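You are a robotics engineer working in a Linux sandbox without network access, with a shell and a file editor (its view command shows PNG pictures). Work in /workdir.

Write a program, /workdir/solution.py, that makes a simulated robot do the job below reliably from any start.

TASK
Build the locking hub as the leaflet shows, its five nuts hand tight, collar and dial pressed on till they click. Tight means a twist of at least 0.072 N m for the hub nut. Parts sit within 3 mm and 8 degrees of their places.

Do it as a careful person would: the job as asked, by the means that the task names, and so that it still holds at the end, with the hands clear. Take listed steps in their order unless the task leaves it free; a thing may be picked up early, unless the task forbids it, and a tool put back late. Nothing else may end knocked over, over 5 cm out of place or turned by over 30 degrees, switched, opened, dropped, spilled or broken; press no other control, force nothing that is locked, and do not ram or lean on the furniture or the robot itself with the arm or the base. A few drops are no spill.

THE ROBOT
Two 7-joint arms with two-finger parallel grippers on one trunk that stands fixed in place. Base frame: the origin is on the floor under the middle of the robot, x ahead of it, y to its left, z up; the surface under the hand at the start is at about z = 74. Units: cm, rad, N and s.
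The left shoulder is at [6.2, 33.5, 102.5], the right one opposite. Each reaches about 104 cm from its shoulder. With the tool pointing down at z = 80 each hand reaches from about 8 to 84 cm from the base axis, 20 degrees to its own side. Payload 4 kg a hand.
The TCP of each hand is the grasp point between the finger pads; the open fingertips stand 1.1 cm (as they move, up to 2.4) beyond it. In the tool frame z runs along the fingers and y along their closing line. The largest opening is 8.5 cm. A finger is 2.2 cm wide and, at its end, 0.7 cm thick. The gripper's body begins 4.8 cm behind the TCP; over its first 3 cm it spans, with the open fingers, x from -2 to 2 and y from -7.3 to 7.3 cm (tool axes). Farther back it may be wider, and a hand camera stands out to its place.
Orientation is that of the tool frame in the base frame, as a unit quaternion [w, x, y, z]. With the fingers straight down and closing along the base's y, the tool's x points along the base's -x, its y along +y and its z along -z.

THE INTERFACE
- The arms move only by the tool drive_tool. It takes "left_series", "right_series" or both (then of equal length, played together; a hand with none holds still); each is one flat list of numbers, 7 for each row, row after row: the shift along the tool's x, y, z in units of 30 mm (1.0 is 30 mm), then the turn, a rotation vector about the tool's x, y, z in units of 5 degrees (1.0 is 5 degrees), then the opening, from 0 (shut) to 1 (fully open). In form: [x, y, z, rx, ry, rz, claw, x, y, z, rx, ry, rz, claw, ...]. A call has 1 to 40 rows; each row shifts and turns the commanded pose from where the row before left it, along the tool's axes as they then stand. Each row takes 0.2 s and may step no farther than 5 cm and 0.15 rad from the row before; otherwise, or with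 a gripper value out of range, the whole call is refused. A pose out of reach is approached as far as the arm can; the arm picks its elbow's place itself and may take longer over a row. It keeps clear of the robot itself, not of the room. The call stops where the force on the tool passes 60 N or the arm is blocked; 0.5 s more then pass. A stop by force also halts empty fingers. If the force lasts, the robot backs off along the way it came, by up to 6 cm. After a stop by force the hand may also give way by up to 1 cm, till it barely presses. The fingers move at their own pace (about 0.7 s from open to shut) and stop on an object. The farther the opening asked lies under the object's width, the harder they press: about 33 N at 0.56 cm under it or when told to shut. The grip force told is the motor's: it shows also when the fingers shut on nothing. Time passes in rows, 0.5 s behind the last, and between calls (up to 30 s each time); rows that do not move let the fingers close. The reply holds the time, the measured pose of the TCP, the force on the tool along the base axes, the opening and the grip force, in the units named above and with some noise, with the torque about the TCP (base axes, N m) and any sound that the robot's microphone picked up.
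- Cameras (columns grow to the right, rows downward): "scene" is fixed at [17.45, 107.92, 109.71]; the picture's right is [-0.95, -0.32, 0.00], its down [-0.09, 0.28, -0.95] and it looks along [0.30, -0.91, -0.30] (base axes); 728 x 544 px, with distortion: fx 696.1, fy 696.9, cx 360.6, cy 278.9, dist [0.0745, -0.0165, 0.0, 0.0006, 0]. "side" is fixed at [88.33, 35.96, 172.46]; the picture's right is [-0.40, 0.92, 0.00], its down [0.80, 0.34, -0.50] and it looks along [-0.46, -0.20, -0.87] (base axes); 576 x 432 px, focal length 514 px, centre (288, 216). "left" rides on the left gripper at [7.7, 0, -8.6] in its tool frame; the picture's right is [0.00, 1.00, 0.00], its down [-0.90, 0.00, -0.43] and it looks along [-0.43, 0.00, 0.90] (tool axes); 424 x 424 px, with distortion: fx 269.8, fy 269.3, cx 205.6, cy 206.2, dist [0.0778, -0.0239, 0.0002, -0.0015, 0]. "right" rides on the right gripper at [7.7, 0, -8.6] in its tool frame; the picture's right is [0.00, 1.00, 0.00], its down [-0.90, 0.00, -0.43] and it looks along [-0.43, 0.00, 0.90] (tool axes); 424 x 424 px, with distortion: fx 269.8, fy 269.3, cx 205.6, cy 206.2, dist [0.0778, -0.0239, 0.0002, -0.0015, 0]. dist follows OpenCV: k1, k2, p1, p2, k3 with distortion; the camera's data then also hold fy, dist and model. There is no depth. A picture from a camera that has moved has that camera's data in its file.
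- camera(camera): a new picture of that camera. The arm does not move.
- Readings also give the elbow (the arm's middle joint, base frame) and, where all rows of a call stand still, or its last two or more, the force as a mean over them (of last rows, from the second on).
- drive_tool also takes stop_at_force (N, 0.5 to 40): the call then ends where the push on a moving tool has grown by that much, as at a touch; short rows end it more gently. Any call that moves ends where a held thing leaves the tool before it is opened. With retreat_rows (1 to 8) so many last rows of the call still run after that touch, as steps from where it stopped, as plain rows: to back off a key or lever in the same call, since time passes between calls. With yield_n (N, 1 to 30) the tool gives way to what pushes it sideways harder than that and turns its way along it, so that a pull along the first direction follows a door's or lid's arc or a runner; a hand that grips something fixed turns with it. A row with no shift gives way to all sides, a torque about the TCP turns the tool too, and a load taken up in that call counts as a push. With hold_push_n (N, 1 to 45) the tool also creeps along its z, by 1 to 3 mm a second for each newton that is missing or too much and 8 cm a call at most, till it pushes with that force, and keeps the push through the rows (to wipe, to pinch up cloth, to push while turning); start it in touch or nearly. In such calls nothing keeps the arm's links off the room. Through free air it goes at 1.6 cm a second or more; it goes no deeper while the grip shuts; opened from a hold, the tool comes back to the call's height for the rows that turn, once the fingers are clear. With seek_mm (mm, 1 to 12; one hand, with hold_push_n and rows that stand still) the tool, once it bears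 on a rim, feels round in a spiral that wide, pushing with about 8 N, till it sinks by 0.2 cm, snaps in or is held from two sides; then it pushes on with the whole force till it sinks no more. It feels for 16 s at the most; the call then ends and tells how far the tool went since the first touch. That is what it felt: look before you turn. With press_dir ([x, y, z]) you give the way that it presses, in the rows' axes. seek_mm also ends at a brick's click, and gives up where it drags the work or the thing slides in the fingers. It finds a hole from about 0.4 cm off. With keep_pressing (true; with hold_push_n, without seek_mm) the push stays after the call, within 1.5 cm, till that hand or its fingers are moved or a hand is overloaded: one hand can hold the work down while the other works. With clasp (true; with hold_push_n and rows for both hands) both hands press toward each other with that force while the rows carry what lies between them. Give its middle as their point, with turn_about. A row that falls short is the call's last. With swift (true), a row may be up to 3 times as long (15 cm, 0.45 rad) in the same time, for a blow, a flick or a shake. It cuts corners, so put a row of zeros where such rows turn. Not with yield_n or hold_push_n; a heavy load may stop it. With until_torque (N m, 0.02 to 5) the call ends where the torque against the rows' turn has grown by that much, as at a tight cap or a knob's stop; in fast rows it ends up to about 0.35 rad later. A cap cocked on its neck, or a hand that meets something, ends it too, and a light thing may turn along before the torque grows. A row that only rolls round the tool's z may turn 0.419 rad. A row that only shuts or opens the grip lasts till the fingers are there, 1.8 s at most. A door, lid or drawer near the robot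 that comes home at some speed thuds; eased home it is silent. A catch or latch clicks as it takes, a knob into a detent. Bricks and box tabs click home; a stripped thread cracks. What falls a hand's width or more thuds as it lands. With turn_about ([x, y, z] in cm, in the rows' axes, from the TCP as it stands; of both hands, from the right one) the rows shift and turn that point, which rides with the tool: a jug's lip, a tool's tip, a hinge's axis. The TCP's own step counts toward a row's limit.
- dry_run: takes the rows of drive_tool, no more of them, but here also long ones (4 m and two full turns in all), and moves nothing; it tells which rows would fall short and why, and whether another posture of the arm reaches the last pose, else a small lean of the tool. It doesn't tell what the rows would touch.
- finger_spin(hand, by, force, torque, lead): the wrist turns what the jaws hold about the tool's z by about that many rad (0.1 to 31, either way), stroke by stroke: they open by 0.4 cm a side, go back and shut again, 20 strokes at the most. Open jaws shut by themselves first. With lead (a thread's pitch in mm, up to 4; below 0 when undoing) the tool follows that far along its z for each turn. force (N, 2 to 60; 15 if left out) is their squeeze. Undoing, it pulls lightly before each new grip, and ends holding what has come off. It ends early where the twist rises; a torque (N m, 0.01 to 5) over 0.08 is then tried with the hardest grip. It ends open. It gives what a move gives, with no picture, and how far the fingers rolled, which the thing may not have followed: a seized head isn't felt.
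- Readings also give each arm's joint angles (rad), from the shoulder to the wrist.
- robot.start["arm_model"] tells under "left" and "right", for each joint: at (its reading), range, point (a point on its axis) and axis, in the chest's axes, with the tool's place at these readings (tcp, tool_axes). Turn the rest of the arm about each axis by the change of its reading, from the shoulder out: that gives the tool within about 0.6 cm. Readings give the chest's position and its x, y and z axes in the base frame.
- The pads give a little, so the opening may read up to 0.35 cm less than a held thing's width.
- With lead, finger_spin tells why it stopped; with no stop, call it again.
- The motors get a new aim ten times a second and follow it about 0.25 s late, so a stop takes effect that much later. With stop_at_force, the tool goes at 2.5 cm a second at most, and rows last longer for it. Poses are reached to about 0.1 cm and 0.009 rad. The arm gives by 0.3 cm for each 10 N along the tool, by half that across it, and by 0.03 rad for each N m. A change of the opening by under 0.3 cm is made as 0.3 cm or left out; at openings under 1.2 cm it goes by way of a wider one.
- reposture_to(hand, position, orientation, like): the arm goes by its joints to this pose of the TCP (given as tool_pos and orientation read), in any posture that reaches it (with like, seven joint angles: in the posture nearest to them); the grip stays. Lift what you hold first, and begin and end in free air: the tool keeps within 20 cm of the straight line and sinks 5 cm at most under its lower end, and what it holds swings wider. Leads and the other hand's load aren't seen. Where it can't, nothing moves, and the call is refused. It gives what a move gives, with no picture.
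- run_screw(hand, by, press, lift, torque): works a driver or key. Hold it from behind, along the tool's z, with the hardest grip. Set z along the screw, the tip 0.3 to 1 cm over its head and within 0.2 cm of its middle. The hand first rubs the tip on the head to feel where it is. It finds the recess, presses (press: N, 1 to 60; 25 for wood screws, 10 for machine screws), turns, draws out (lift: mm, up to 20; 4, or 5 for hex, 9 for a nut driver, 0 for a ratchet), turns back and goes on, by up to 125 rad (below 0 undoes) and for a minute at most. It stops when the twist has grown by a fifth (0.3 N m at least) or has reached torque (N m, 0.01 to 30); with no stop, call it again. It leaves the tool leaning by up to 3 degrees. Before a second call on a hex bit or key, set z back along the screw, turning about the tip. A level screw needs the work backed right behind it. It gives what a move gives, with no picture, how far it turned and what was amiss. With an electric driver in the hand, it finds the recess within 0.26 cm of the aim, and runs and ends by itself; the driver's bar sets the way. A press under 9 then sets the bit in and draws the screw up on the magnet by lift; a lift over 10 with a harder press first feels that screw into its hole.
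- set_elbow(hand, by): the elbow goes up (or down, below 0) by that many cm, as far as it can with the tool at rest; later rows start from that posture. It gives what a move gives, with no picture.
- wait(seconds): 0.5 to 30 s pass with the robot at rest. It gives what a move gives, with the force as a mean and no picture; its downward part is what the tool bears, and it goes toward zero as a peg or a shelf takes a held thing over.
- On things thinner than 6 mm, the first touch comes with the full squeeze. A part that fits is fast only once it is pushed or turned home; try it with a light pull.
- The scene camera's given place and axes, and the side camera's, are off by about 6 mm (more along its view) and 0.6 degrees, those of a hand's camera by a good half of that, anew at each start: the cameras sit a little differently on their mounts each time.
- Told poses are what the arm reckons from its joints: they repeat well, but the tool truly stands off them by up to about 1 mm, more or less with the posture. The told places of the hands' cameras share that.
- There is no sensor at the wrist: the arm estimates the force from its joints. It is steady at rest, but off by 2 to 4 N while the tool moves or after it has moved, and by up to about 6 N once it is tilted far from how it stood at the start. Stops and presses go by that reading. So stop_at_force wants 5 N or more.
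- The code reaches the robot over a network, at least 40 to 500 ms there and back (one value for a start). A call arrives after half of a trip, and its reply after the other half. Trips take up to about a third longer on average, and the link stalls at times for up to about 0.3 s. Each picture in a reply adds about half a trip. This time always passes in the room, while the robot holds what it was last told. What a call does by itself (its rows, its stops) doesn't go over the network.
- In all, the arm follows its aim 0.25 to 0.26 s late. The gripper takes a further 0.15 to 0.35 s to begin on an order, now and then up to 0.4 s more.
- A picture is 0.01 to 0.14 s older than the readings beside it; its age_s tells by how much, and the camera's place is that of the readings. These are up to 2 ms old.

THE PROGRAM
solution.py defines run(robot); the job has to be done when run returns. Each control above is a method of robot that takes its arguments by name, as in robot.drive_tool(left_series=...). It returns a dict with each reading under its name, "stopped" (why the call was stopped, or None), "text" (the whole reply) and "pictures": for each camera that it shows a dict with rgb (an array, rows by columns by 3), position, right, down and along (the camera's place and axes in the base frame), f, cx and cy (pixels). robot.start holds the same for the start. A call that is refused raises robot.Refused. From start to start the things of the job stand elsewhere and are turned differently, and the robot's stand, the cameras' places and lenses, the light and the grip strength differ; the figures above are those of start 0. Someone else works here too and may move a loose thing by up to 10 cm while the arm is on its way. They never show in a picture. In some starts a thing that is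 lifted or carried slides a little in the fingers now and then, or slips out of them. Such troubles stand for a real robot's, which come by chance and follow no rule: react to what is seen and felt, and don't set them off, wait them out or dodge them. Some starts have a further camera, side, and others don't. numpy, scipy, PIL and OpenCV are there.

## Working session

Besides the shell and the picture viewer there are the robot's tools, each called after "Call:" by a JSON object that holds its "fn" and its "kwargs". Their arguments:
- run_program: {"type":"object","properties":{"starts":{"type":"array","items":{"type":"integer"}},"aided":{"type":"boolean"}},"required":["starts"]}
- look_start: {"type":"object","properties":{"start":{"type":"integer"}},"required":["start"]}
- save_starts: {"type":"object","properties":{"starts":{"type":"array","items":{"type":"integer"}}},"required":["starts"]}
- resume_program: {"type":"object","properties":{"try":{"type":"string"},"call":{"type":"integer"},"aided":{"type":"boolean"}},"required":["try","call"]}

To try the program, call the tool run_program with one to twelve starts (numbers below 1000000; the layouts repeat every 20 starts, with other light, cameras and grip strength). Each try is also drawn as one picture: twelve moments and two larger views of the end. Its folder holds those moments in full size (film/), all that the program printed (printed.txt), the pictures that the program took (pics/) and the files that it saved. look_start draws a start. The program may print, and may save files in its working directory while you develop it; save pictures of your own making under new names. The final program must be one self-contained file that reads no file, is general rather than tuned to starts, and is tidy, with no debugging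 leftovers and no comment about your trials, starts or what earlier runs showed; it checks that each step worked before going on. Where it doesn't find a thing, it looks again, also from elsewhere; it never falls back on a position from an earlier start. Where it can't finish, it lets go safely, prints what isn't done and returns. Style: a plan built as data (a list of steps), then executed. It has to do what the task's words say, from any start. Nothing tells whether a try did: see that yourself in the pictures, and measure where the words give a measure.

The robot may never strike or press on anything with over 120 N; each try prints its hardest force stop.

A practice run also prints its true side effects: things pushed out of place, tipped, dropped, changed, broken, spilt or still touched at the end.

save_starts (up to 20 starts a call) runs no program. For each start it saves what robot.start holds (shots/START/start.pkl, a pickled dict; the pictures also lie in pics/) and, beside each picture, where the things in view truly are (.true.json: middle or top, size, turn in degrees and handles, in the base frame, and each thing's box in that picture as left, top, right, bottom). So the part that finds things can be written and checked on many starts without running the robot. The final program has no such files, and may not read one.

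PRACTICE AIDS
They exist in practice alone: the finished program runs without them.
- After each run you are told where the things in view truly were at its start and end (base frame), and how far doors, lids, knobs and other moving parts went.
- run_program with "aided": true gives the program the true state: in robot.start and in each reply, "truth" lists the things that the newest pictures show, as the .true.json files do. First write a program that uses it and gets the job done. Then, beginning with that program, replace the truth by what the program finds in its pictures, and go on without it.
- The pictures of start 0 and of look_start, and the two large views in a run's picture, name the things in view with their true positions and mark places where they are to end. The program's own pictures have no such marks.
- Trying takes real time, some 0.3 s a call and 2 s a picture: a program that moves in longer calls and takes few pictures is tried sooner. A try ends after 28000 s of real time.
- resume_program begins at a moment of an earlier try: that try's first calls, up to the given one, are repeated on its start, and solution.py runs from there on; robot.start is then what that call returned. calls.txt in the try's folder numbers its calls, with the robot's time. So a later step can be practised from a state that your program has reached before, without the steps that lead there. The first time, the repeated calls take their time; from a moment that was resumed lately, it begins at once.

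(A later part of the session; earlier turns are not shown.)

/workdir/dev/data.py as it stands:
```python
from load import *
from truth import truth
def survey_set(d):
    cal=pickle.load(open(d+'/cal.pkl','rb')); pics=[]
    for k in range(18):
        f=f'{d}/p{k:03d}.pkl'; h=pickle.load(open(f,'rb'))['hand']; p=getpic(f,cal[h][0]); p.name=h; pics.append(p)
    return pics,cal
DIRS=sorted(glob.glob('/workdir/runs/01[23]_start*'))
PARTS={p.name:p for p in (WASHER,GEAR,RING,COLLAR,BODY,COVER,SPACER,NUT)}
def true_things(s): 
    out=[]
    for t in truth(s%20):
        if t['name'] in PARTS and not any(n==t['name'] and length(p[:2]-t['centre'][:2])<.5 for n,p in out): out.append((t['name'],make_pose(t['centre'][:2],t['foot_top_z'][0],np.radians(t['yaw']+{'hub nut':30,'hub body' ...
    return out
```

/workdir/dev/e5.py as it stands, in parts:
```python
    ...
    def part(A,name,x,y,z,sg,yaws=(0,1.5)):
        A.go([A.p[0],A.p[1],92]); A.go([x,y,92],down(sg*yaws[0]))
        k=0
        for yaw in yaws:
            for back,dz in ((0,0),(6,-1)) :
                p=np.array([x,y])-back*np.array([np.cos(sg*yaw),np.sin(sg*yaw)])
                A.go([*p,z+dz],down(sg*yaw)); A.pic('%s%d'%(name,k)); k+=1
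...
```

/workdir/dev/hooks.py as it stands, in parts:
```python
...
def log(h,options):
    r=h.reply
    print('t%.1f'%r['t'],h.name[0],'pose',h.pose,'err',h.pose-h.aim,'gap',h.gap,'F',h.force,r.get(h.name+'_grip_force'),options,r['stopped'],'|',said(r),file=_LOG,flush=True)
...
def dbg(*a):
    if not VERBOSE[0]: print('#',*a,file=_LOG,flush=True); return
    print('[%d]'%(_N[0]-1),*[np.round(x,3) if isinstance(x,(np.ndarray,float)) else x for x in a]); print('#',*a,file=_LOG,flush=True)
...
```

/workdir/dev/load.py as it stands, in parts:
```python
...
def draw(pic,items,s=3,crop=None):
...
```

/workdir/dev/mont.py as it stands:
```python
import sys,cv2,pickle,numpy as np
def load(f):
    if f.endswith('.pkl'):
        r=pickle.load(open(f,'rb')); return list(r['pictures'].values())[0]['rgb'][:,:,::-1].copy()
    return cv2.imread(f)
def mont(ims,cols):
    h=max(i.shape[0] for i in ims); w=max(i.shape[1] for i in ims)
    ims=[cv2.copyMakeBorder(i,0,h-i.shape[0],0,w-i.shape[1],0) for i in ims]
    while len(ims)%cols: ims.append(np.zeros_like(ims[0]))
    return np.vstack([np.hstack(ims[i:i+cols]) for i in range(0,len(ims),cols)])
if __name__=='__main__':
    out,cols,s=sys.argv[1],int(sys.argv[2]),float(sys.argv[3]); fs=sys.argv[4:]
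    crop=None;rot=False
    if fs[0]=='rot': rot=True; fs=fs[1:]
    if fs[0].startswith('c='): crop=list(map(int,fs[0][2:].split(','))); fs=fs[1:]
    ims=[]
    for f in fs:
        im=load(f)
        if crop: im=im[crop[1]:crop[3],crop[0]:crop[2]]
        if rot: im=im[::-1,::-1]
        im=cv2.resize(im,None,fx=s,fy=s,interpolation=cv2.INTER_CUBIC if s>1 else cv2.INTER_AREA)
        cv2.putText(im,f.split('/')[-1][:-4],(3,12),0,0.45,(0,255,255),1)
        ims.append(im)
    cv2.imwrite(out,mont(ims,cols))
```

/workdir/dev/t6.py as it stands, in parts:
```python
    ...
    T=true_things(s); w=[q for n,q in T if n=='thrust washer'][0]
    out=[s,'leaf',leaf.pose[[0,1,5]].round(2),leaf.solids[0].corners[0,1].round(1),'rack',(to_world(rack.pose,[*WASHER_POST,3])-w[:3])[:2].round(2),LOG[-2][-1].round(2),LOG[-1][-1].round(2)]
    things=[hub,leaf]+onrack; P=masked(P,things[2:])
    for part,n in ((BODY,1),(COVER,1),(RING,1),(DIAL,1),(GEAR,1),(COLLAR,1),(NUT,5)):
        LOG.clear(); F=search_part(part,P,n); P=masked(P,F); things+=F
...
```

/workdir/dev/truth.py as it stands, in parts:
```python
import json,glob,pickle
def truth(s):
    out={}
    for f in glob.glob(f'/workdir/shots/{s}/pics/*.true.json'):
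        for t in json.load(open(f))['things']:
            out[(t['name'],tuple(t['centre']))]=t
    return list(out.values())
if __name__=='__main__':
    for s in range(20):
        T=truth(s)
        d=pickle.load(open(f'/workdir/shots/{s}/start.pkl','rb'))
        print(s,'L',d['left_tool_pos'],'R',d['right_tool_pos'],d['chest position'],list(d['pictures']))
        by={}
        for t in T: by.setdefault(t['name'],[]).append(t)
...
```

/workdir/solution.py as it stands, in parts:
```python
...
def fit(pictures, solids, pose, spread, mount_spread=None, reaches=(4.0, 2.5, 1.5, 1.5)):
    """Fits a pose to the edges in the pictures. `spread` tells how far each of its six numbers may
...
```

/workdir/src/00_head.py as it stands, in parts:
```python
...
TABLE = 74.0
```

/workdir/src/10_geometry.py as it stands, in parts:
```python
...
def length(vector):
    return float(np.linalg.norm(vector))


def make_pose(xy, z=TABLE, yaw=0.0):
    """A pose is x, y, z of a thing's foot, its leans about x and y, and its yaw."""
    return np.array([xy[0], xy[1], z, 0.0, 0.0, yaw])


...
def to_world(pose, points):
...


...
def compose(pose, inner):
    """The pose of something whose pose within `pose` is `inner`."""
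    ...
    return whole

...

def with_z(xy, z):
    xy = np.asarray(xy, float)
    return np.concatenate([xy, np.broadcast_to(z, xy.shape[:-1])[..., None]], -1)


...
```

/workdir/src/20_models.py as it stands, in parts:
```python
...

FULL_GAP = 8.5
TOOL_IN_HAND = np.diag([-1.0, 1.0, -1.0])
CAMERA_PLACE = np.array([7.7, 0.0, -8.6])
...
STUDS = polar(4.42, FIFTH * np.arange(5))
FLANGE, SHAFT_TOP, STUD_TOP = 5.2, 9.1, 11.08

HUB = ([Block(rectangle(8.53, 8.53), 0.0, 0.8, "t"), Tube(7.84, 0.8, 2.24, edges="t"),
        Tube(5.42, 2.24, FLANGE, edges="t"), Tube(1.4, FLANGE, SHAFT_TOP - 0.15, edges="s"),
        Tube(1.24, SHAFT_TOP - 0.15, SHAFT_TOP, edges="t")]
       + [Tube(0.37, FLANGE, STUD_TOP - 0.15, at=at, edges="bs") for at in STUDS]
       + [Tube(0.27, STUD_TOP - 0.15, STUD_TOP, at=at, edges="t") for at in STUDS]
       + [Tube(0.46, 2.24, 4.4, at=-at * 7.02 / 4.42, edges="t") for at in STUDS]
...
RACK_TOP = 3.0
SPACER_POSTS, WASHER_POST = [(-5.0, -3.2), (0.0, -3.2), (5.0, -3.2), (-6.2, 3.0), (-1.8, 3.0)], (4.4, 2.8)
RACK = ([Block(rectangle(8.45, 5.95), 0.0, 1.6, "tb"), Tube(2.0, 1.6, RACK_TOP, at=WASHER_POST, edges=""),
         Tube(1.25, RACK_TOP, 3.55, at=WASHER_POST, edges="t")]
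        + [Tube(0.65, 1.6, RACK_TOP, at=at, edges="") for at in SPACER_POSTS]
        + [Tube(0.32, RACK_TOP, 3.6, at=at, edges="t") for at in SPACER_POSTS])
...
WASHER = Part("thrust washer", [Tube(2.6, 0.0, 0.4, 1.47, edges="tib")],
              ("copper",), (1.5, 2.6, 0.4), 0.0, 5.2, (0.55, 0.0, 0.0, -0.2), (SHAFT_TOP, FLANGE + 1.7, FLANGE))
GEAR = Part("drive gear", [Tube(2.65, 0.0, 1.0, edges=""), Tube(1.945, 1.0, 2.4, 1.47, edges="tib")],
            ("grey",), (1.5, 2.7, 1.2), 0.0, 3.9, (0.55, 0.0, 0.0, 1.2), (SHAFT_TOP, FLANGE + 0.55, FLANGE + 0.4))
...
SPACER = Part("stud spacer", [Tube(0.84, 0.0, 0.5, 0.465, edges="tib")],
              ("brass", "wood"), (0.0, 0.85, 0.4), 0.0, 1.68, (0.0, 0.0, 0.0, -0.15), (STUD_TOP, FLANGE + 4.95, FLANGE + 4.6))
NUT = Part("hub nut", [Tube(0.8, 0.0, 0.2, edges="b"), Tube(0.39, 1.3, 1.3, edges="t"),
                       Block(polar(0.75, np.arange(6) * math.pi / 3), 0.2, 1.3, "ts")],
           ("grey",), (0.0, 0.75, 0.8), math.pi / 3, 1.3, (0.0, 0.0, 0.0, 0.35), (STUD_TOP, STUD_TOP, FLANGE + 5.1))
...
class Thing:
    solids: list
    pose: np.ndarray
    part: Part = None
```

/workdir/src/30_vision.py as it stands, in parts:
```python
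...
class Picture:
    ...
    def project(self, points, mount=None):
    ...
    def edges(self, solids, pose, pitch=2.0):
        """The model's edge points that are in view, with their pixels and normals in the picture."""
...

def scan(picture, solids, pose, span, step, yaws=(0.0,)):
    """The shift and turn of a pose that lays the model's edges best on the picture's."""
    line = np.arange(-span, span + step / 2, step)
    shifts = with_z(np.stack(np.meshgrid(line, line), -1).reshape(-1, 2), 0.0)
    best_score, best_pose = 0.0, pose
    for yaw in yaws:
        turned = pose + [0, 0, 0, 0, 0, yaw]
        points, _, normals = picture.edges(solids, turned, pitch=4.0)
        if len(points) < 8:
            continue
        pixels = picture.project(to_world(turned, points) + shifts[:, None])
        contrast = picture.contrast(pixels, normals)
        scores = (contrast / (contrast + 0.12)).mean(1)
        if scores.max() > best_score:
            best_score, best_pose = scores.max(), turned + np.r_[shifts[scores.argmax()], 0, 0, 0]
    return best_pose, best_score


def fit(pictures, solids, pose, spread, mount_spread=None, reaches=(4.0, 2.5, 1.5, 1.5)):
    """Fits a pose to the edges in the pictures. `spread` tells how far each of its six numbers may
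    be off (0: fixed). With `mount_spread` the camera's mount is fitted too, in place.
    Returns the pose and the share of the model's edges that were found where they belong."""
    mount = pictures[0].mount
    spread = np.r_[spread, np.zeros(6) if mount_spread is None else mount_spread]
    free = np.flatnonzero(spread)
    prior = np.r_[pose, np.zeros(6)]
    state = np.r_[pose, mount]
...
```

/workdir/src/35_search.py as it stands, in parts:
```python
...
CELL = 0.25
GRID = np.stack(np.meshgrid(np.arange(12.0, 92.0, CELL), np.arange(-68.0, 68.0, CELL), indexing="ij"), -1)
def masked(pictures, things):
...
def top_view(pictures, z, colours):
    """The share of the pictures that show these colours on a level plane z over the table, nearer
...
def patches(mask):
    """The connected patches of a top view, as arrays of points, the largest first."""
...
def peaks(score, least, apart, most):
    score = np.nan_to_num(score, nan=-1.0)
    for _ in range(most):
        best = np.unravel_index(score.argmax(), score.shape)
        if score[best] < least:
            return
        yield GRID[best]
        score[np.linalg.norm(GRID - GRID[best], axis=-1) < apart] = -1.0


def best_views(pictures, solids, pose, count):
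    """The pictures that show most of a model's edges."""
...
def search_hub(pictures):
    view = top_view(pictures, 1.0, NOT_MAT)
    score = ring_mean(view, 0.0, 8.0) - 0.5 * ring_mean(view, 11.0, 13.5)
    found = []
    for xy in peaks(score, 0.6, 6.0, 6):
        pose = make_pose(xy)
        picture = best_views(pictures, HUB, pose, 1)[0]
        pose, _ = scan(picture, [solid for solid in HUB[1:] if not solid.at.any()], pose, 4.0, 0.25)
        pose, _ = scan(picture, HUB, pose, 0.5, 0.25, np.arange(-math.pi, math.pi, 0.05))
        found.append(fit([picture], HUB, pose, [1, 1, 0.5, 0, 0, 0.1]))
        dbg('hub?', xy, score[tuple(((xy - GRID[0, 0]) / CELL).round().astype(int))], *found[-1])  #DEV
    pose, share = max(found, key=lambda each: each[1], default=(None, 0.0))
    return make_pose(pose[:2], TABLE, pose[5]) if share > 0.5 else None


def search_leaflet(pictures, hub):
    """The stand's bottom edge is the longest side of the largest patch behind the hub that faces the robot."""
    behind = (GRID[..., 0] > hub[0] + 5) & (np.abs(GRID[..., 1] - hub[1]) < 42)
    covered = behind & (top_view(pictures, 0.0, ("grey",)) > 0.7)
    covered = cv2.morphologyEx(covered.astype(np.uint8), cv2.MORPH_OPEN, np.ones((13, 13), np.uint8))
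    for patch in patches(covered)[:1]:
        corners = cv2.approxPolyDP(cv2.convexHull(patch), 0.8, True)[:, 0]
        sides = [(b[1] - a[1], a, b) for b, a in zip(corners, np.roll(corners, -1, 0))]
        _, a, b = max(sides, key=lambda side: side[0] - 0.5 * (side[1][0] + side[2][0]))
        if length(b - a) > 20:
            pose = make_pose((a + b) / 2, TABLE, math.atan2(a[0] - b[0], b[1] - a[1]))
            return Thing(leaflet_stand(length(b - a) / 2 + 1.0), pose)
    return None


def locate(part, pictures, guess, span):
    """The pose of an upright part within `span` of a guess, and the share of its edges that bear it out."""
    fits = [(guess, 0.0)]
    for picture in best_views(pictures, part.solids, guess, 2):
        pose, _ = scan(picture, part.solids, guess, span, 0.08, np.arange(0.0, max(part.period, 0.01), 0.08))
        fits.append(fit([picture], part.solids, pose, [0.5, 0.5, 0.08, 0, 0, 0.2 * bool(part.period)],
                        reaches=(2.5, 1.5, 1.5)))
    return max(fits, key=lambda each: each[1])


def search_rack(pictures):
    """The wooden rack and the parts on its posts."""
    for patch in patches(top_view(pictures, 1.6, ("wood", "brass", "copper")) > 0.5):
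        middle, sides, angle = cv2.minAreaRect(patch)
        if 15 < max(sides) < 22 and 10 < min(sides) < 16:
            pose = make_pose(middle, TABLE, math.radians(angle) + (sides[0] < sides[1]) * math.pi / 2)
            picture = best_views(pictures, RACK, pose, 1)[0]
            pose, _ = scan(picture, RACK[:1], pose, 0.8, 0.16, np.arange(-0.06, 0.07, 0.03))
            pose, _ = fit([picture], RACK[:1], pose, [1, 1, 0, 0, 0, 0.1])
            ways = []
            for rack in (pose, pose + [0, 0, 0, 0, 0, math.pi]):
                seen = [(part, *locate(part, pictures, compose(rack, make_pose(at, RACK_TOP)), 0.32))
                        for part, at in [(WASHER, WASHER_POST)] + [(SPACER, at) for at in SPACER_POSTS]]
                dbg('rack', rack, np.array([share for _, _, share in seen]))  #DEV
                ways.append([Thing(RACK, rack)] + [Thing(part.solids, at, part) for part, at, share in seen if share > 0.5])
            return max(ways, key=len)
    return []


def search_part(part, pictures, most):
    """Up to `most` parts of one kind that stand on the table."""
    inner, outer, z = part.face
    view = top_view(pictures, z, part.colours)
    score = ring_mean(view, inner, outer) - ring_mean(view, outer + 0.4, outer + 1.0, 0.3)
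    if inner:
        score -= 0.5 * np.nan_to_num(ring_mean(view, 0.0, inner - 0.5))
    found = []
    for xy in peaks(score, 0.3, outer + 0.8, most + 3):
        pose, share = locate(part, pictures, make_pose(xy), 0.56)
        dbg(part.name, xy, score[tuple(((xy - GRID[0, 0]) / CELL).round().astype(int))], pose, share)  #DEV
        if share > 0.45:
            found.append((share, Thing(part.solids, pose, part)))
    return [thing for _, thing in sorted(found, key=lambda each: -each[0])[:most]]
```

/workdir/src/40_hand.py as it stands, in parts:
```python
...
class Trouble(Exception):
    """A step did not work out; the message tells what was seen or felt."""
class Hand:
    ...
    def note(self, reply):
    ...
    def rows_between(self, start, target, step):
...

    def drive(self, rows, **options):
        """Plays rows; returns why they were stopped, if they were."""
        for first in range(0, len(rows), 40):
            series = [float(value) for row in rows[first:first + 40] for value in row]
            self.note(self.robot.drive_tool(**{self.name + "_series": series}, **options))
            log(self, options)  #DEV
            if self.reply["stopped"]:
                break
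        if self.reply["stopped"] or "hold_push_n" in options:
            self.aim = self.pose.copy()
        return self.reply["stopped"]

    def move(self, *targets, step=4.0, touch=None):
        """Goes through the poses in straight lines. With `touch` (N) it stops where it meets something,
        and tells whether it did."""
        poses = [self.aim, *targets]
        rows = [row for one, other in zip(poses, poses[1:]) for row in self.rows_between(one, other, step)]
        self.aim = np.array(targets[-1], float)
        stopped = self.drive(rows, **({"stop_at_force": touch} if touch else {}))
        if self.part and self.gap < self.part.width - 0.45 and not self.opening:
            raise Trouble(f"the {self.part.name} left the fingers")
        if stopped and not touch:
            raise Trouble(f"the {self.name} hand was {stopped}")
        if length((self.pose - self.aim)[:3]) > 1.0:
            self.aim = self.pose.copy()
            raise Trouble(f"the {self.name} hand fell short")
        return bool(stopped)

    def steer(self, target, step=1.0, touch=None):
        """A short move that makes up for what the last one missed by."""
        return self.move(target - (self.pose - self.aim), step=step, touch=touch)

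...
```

```bash
cd /workdir && python - <<'E'
p='src/40_hand.py'; s=open(p).read()
a=s.index('    def drive(self'); b=s.index('    def steer(')
s=s[:a]+'''    def drive(self, rows, **options):
        """Plays rows; returns why they were stopped, if they were."""
        for first in range(0, len(rows), 40):
            series = [float(value) for row in rows[first:first + 40] for value in row]
            self.note(self.robot.drive_tool(**{self.name + "_series": series}, **options))
            log(self, options)  #DEV
            if self.reply["stopped"] or "out of reach" in self.reply["text"] or "hold_push_n" in options:
                self.aim = self.pose.copy()
                break
        return self.reply["stopped"]

    def move(self, *targets, step=4.0, touch=None):
        """Goes through the poses in straight lines. With `touch` (N) it stops where it meets something,
        and tells whether it did."""
        poses = [self.aim, *targets]
        rows = [row for one, other in zip(poses, poses[1:]) for row in self.rows_between(one, other, step)]
        self.aim = np.array(poses[-1], float)
        stopped = self.drive(rows, **({"stop_at_force": touch} if touch else {}))
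        self.check_grip()
        if stopped and "row's line" in stopped:
            way = poses[-1] - poses[-2]
            self.aim = poses[-2] + way * ((self.pose - poses[-2]) @ way) / max(way @ way, 1e-9)
        elif stopped or length((self.pose - poses[-1])[:3]) > 1.5:
            raise Trouble(f"the {self.name} hand {'was ' + stopped if stopped else 'fell short'}")
        return bool(stopped)

    def check_grip(self):
        if self.part and not self.part.width - 0.45 < self.gap < self.part.width + 0.35:
            raise Trouble(f"the fingers are {self.gap:.1f} cm apart, which does not fit the {self.part.name}")

'''+s[b:]
open(p,'w').write(s)
p='src/20_models.py'; s=open(p).read()
s=s.replace('FULL_GAP = 8.5\n','FULL_GAP, WRIST = 8.5, 30.95\n')
s=s.replace('FLANGE, SHAFT_TOP, STUD_TOP = 5.2, 9.1, 11.08\n','FLANGE, SHAFT_TOP, STUD_TOP = 5.2, 9.1, 11.02\nPITCH = 1.25  # mm\n')
open(p,'w').write(s)

p='src/35_search.py'; s=open(p).read()
a=s.index('    found = []\n    for xy in peaks(score, 0.3')
s=s[:a]+'''    found = []
    for xy, likeness in peaks(score, 0.3, outer + 0.8, most + 3):
        pose, share = locate(part, pictures, make_pose(xy), 0.4 + 0.15 * outer)
        dbg(part.name, xy, likeness, pose, share)  #DEV
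        if share > 0.45:
            found.append((likeness + 0.5 * share, Thing(part.solids, pose, part)))
    return [thing for _, thing in sorted(found, key=lambda each: -each[0])[:most]]


'''
s=s.replace('        yield GRID[best]\n','        yield GRID[best], score[best]\n')
s=s.replace('for xy in peaks(score, 0.6, 6.0, 6):','for xy, _ in peaks(score, 0.6, 6.0, 6):')
s=s.replace('''        dbg('hub?', xy, score[tuple(((xy - GRID[0, 0]) / CELL).round().astype(int))], *found[-1])  #DEV\n''','')
s=s.replace('top_view(pictures, 0.0, ("grey",)) > 0.7','top_view(pictures, 0.0, NOT_MAT) > 0.6')
open(p,'w').write(s)
E
cd dev; sed -i 's/(GEAR,1),(COLLAR,1)/(COLLAR,1),(GEAR,1)/' t6.py; python t6.py "range(6)" 2>&1 | cut -c1-60,150-260
```

```text
41 leaf [67.    8.25 -0.1 ] 21.8 rack [-0.01  0.38] [0.11 0.
42 leaf [65.25  6.88 -0.07] 21.7 rack [-0.21 -0.16] [0.15 0.
43 leaf [66.88 -4.75  0.08] 21.8 rack [ 0.03 -0.26] [0.13 0.
44 leaf [77.62 10.62 -0.1 ] 17.2 rack [ 0.13 -0.32] [0.22 0.
45 leaf [68.5  12.62 -0.05] 21.9 rack [-0.06  0.29] [0.17 0.
46 leaf [70.25 -0.5  -0.04] 21.8 rack [-0.11  0.08] [0.21 0.6.5]), np.float32(0.49), 0.38), (array([21.25, 29.25]), np.float32(0.34), 0.46)] 3.1
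47 leaf [76.12 -4.38 -0.02] 21.9 rack [0.15 0.19] [0.09 0.28
48 leaf [71.12 15.5   0.07] 22.0 rack [0.08 0.37] [0.16 0.41
49 leaf [64.5   7.62  0.01] 21.9 rack [-0.17  0.11] [0.1  0.
50 leaf [64.88 23.62 -0.14] 19.6 rack [-0.02  0.16] [0.19 0.
51 leaf [60.62 -5.12 -0.3 ] 19.7 rack [0.08 0.17] [0.14 0.4 .75]), np.float32(0.94), 0.43), (array([ 55.5 , -24.75]), np.float32(0.37), 0.37)] 3.2
52 leaf [75.    3.75 -0.13] 21.7 rack [0.15 0.22] [0.11 0.44
53 leaf [72.75 13.62  0.08] 21.7 rack [-0.22  0.05] [0.2  0.75]), np.float32(1.0), 0.88), (array([39., -2.]), np.float32(0.98), 0.93), (array([39.75, -7.25]), np.float32(0
54 leaf [71.    8.12 -0.07] 21.7 rack [-0.13  0.17] [0.12 0.
55 leaf [70.38 13.88 -0.05] 21.7 rack [-0.08  0.07] [0.13 0.
56 leaf [76.62  6.88  0.01] 20.1 rack [ 0.02 -0.41] [0.15 0.25]), np.float32(0.99), 0.71), (array([32., 21.]), np.float32(0.98), 0.66), (array([ 40.75, -21.5 ]), np.float3
57 leaf [63.25  6.88  0.04] 21.9 rack [ 0.09 -0.15] [0.14 0.
58 leaf [76.    1.12 -0.1 ] 21.5 rack [ 0.09 -0.07] [0.15 0.
59 leaf [65.25  0.62  0.05] 21.6 rack [0.16 0.08] [0.18 0.42
60 leaf [69.5  15.62 -0.11] 22.0 rack [0.08 0.22] [0.14 0.41
('clutch ring', True) 20 score [0.34 0.98 1.  ] share [0.8  
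('dial', True) 20 score [0.91 0.95 0.97] share [0.8  0.94 0.
('drive gear', False) 16 score [0.32 0.36 0.94] share [0.   
('drive gear', True) 18 score [0.67 0.8  0.93] share [0.55 0
('hub body', False) 24 score [0.31 0.49 0.6 ] share [0.01 0.
('hub body', True) 20 score [0.71 0.89 0.99] share [0.77 0.8
('hub cover', False) 13 score [0.3  0.31 0.46] share [0.01 0
('hub cover', True) 20 score [0.95 0.96 0.98] share [0.77 0.
('hub nut', False) 61 score [0.39 0.57 0.85] share [0.   0.2
('hub nut', True) 99 score [0.9  0.98 1.  ] share [0.52 0.86
('retaining collar', False) 18 score [0.3  0.34 0.4 ] share 
('retaining collar', True) 20 score [0.86 0.98 1.  ] share [
```

```bash
cd /workdir/dev && cat > t8.py <<'E'
import load
from data import *
load.dbg=lambda *a:None
ims=[]
for s,part,xy in ((46,GEAR,(32,36.4)),(51,GEAR,(32,36.8)),(53,NUT,(61.7,-3)),(56,NUT,(51,-3))):
    d=[x for x in DIRS if x.endswith(str(s))][0]; pics,cal=survey_set(d); pics=pics[:6]
    T=[q for n,q in true_things(s) if n==part.name]; q=min(T,key=lambda q:length(q[:2]-xy))
    hub=Thing(HUB,cal['left'][1]); P=masked(pics,[hub]); leaf=search_leaflet(P,hub.pose); P=masked(P,[leaf]); P=masked(P,search_rack(P))
    F=search_part(part,P,5 if part is NUT else 1); print(s,q,[f.pose[:2] for f in F])
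    for p in best_views(P,part.solids,q,2):
        pose,sh=locate(part,[p],q,.7); print('  ',pose,sh,fit([p],part.solids,q,[.5,.5,.08,0,0,0],reaches=(2.5,1.5,1.5)))
        ims.append(draw(p,[(part.solids,q),(part.solids,pose)],4,300))
cv2.imwrite('a.png',mont(ims,4))
E
python t8.py
```

```text
46 [32.    36.5   74.     0.     0.    -1.379] [array([44.079, 34.314])]
   [32.296 37.027 74.     0.     0.    -1.379] 0.42846935987472534 (array([31.916, 36.533, 73.997,  0.   ,  0.   , -1.379]), 0.6877670288085938)
51 [31.8   36.7   74.     0.     0.     0.314] [array([28.461, 44.479])]
   [32.374 37.194 73.998  0.     0.     0.314] 0.39765411615371704 (array([31.925, 36.796, 73.995,  0.   ,  0.   ,  0.314]), 0.6591487526893616)
53 [62.3   -3.3   74.     0.     0.     3.421] [array([39.052, -1.851]), array([36.181, 10.653]), array([39.821, -7.413]), array([62.238, -3.147]), array([ 69.724, -28.451])]
   [62.238 -3.139 74.     0.     0.     3.494] 0.9166666865348816 (array([62.241, -3.15 , 73.999,  0.   ,  0.   ,  3.421]), 0.9142857193946838)
   [62.063 -2.99  73.999  0.     0.     3.5  ] 0.9444444179534912 (array([62.23 , -3.254, 74.   ,  0.   ,  0.   ,  3.421]), 0.6856972575187683)
56 [50.7   -3.4   74.     0.     0.     1.868] [array([ 41.073, -21.449]), array([36.865, 27.355]), array([ 41.145, -33.429]), array([31.92 , 21.055]), array([51.315, -3.239])]
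   [50.666 -3.482 74.001  0.     0.     1.96 ] 0.5016946792602539 (array([50.679, -3.475, 74.001,  0.   ,  0.   ,  1.868]), 0.4285714328289032)
   [50.599 -3.487 73.998  0.     0.     2.027] 0.4676605761051178 (array([50.625, -3.412, 73.999,  0.   ,  0.   ,  1.868]), 0.45348623394966125)
```

View /workdir/dev/a.png

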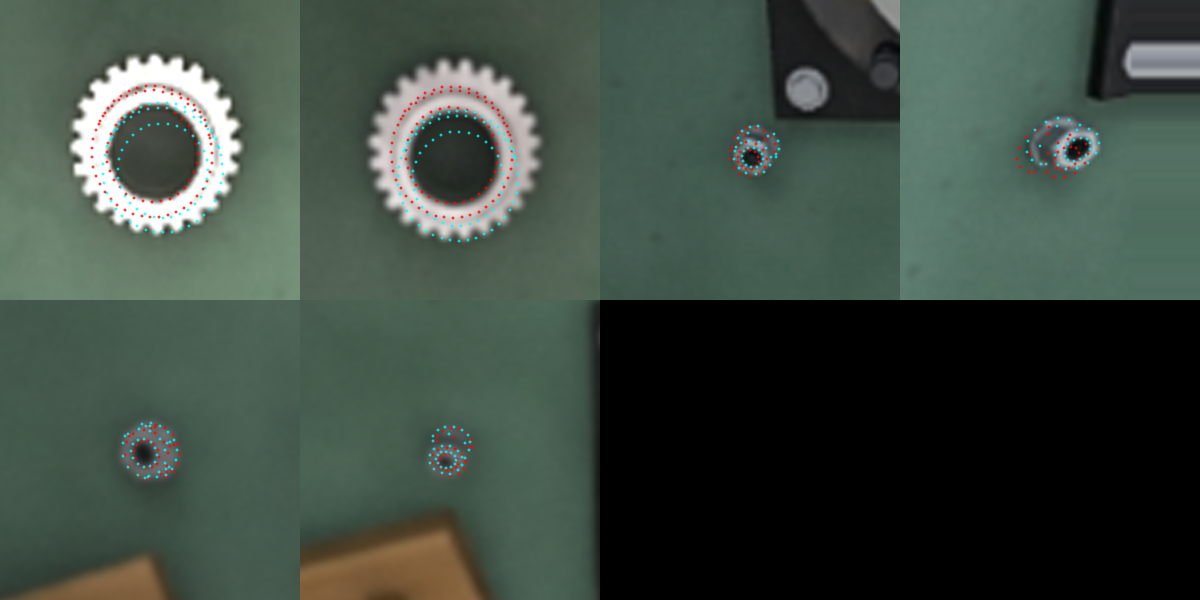

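```bash
cd /workdir && python - <<'E'
p='src/30_vision.py'; s=open(p).read()
a=s.index('def scan('); b=s.index('def fit(')
s=s[:a]+'''def scan(picture, solids, pose, span, step, yaws=(0.0,), count=1):
    """The `count` distinct shifts and turns of a pose that lay the model's edges best on the picture's."""
    line = np.arange(-span, span + step / 2, step)
    shifts = with_z(np.stack(np.meshgrid(line, line), -1).reshape(-1, 2), 0.0)
    scores = np.zeros((len(yaws), len(shifts)))
    for k, yaw in enumerate(yaws):
        turned = spun(pose, yaw)
        points, _, normals = picture.edges(solids, turned, pitch=4.0)
        if len(points) >= 8:
            contrast = picture.contrast(picture.project(to_world(turned, points) + shifts[:, None]), normals)
            scores[k] = (contrast / (contrast + 0.12)).mean(1)
    found = []
    for _ in range(count):
        k, best = np.unravel_index(scores.argmax(), scores.shape)
        found.append(spun(pose, yaws[k]) + np.r_[shifts[best], 0, 0, 0])
        scores[:, np.linalg.norm(shifts - shifts[best], axis=1) < 3 * step] = -1.0
    return found


'''+s[b:]
open(p,'w').write(s)
p='src/10_geometry.py'; s=open(p).read()
s=s.replace('def with_z(','''def spun(pose, angle):
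    return pose + [0, 0, 0, 0, 0, angle]


def with_z(''')
open(p,'w').write(s)
p='src/35_search.py'; s=open(p).read()
s=s.replace('pose, _ = scan(','pose, = scan(')
a=s.index('def locate('); b=s.index('def search_rack(')
s=s[:a]+'''def locate(part, pictures, guess, span, spread=(0.5, 0.5, 0.08, 0.0, 0.0)):
    """The pose of a part within `span` of a guess, and the share of its edges that bear it out."""
    fits = [(guess, 0.0)]
    yaws = np.arange(-part.period / 2, part.period / 2 + 0.01, 0.08)
    for picture in best_views(pictures, part.solids, guess, 2):
        starts = scan(picture, part.solids, guess, span, 0.08, yaws, 3) + scan(picture, part.solids, guess, 0, 1, yaws)
        fits += [fit([picture], part.solids, start, [*spread, 0.2 * bool(part.period)], reaches=(2.5, 1.5, 1.5))
                 for start in starts]
    return max(fits, key=lambda each: each[1])


'''+s[b:]
s=s.replace('''            for rack in (pose, pose + [0, 0, 0, 0, 0, math.pi]):''','''            for rack in (pose, spun(pose, math.pi)):''')
a=s.index('def search_rack('); b=s.index('def search_part(')
s=s[:a]+'''def search_rack(pictures):
    """The wooden rack, turned the way that its posts are seen best."""
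    for patch in patches(top_view(pictures, 1.6, ("wood", "brass", "copper")) > 0.5):
        middle, sides, angle = cv2.minAreaRect(patch)
        if 15 < max(sides) < 22 and 10 < min(sides) < 16:
            pose = make_pose(middle, TABLE, math.radians(angle) + (sides[0] < sides[1]) * math.pi / 2)
            picture = best_views(pictures, RACK, pose, 1)[0]
            pose, = scan(picture, RACK[:1], pose, 0.8, 0.16, np.arange(-0.06, 0.07, 0.03))
            pose, _ = fit([picture], RACK[:1], pose, [1, 1, 0, 0, 0, 0.1])
            ways = [(rack, [(*locate(part, pictures, compose(rack, make_pose(at, RACK_TOP)), 0.32), part)
                            for part, at in [(WASHER, WASHER_POST)] + [(SPACER, at) for at in SPACER_POSTS]])
                    for rack in (pose, spun(pose, math.pi))]
            dbg('rack', *[np.array([share for _, share, _ in way[1]]) for way in ways])  #DEV
            rack, seen = max(ways, key=lambda way: sum(share for _, share, _ in way[1]))
            return [Thing(RACK, rack)] + [Thing(part.solids, at, part, share) for at, share, part in seen if share > 0.45]
    return []


'''+s[b:]
s=s.replace('''found.append((likeness + 0.5 * share, Thing(part.solids, pose, part)))
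    return [thing for _, thing in sorted(found, key=lambda each: -each[0])[:most]]''','''found.append(Thing(part.solids, pose, part, (2 * likeness + share) / 3))
    return sorted(found, key=lambda thing: -thing.trust)[:most]''')
open(p,'w').write(s)
p='src/20_models.py'; s=open(p).read()
s=s.replace("    part: Part = None\n","    part: Part = None\n    trust: float = 1.0\n")
open(p,'w').write(s)
E
cd dev; sed -i "s/LOG\[-2\]\[-1\].round(2),LOG\[-1\]\[-1\].round(2)/LOG[-1][-2].round(2),LOG[-1][-1].round(2)/; s/for f in F): out+=.*/for f in F): out+=['BAD',part.name,len(F),[min(length(f.pose[:2]-q[:2]) for q in tt) for f in F]]/" t6.py; python t6.py "range(6)" 2>&1 | cut -c1-4,48-260
```

```text
41 l.38] [0.11 0.38 0.43 0.48 0.57 0.42] [0.97 0.74 0.5  0.62 0.73 0.79] 4.5
42 l.16] [0.17 0.35 0.26 0.27 0.31 0.13] [0.99 0.73 0.69 0.71 0.87 0.67] 3.9
43 l.26] [0.13 0.47 0.26 0.46 0.45 0.21] [0.88 0.67 1.   1.   0.98 1.  ] 3.8
44 l.32] [0.22 0.41 0.33 0.51 0.47 0.25] [0.96 0.81 0.84 0.93 0.74 0.72] 3.6
45 l.29] [0.18 0.39 0.38 0.46 0.64 0.26] [0.97 0.84 0.67 0.69 0.73 0.92] 3.7
46 l.08] [0.21 0.41 0.39 0.52 0.56 0.32] [0.89 0.75 1.   0.95 1.   1.  ] 3.7
47 l9] [0.12 0.33 0.25 0.44 0.47 0.24] [0.95 1.   1.   0.84 0.84 0.91] 3.9
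48 l7] [0.17 0.41 0.38 0.56 0.56 0.32] [1.   0.7  0.93 0.78 0.82 0.97] 3.8
49 l.11] [0.14 0.49 0.36 0.47 0.66 0.43] [0.97 0.63 0.67 1.   0.85 0.98] 4.1
50 l.16] [0.19 0.4  0.38 0.59 0.45 0.37] [1.   0.6  0.56 0.72 0.84 0.95] BAD hub nut 5 [0.16263946667543283, 0.11934526683918219, 0.010367937889362, 0.1232533421279845, 0.41492212179044113] 4.1
51 l7] [0.14 0.41 0.37 0.63 0.61 0.28] [1.   0.89 0.94 0.83 0.77 1.  ] 3.8
52 l2] [0.11 0.44 0.37 0.47 0.43 0.3 ] [0.98 0.87 1.   1.   0.71 0.84] 3.5
53 l.05] [0.21 0.45 0.44 0.6  0.42 0.21] [0.98 0.93 0.76 1.   0.84 0.95] BAD hub nut 5 [0.18669457315907645, 0.10480237416796857, 0.4610989328947229, 0.39702498298415173, 0.16932348545657752] 3.7
54 l.17] [0.15 0.43 0.4  0.6  0.61 0.29] [1.   0.63 0.77 0.7  0.82 0.85] 3.6
55 l.07] [0.17 0.45 0.45 0.53 0.59 0.38] [0.97 0.85 1.   0.67 0.82 0.89] 3.8
56 l.41] [0.16 0.29 0.25 0.28 0.47 0.37] [0.88 0.62 0.52 0.92 0.78 0.69] BAD hub nut 5 [0.07003918891411899, 0.12529490103794708, 0.3043375545790996, 0.0909465536703731, 0.6266400423800146] 3.8
57 l.15] [0.15 0.33 0.13 0.48 0.42 0.31] [1.   0.7  0.79 0.84 0.81 0.55] 3.9
58 l.07] [0.15 0.43 0.43 0.42 0.5  0.42] [0.8  0.86 0.75 0.84 0.69 0.7 ] 4.0
59 l8] [0.18 0.42 0.36 0.61 0.75 0.39] [0.98 0.82 0.88 0.95 0.85 1.  ] 3.6
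60 l2] [0.14 0.41 0.2  0.4  0.48 0.41] [0.99 0.66 0.88 0.73 0.81 0.7 ] 3.7
('cl share [0.8  0.89 1.  ] err 0.23
('di[0.8  0.95 0.99] err 0.0
('dr share [0.   0.46 0.6 ] err 108.35
('drshare [0.55 0.89 1.  ] err 0.23
('huhare [0.01 0.38 0.48] err 97.76
('huare [0.76 0.83 0.97] err 0.2
('hushare [0.02 0.11 0.2 ] err 108.91
('huhare [0.79 0.89 0.95] err 0.35
('huare [0.02 0.28 0.7 ] err 84.73
('hure [0.6  0.88 1.  ] err 0.46
('re 0.4 ] share [0.08 0.31 0.56] err 111.38
('re1.  ] share [0.7  0.83 0.98] err 0.26
```

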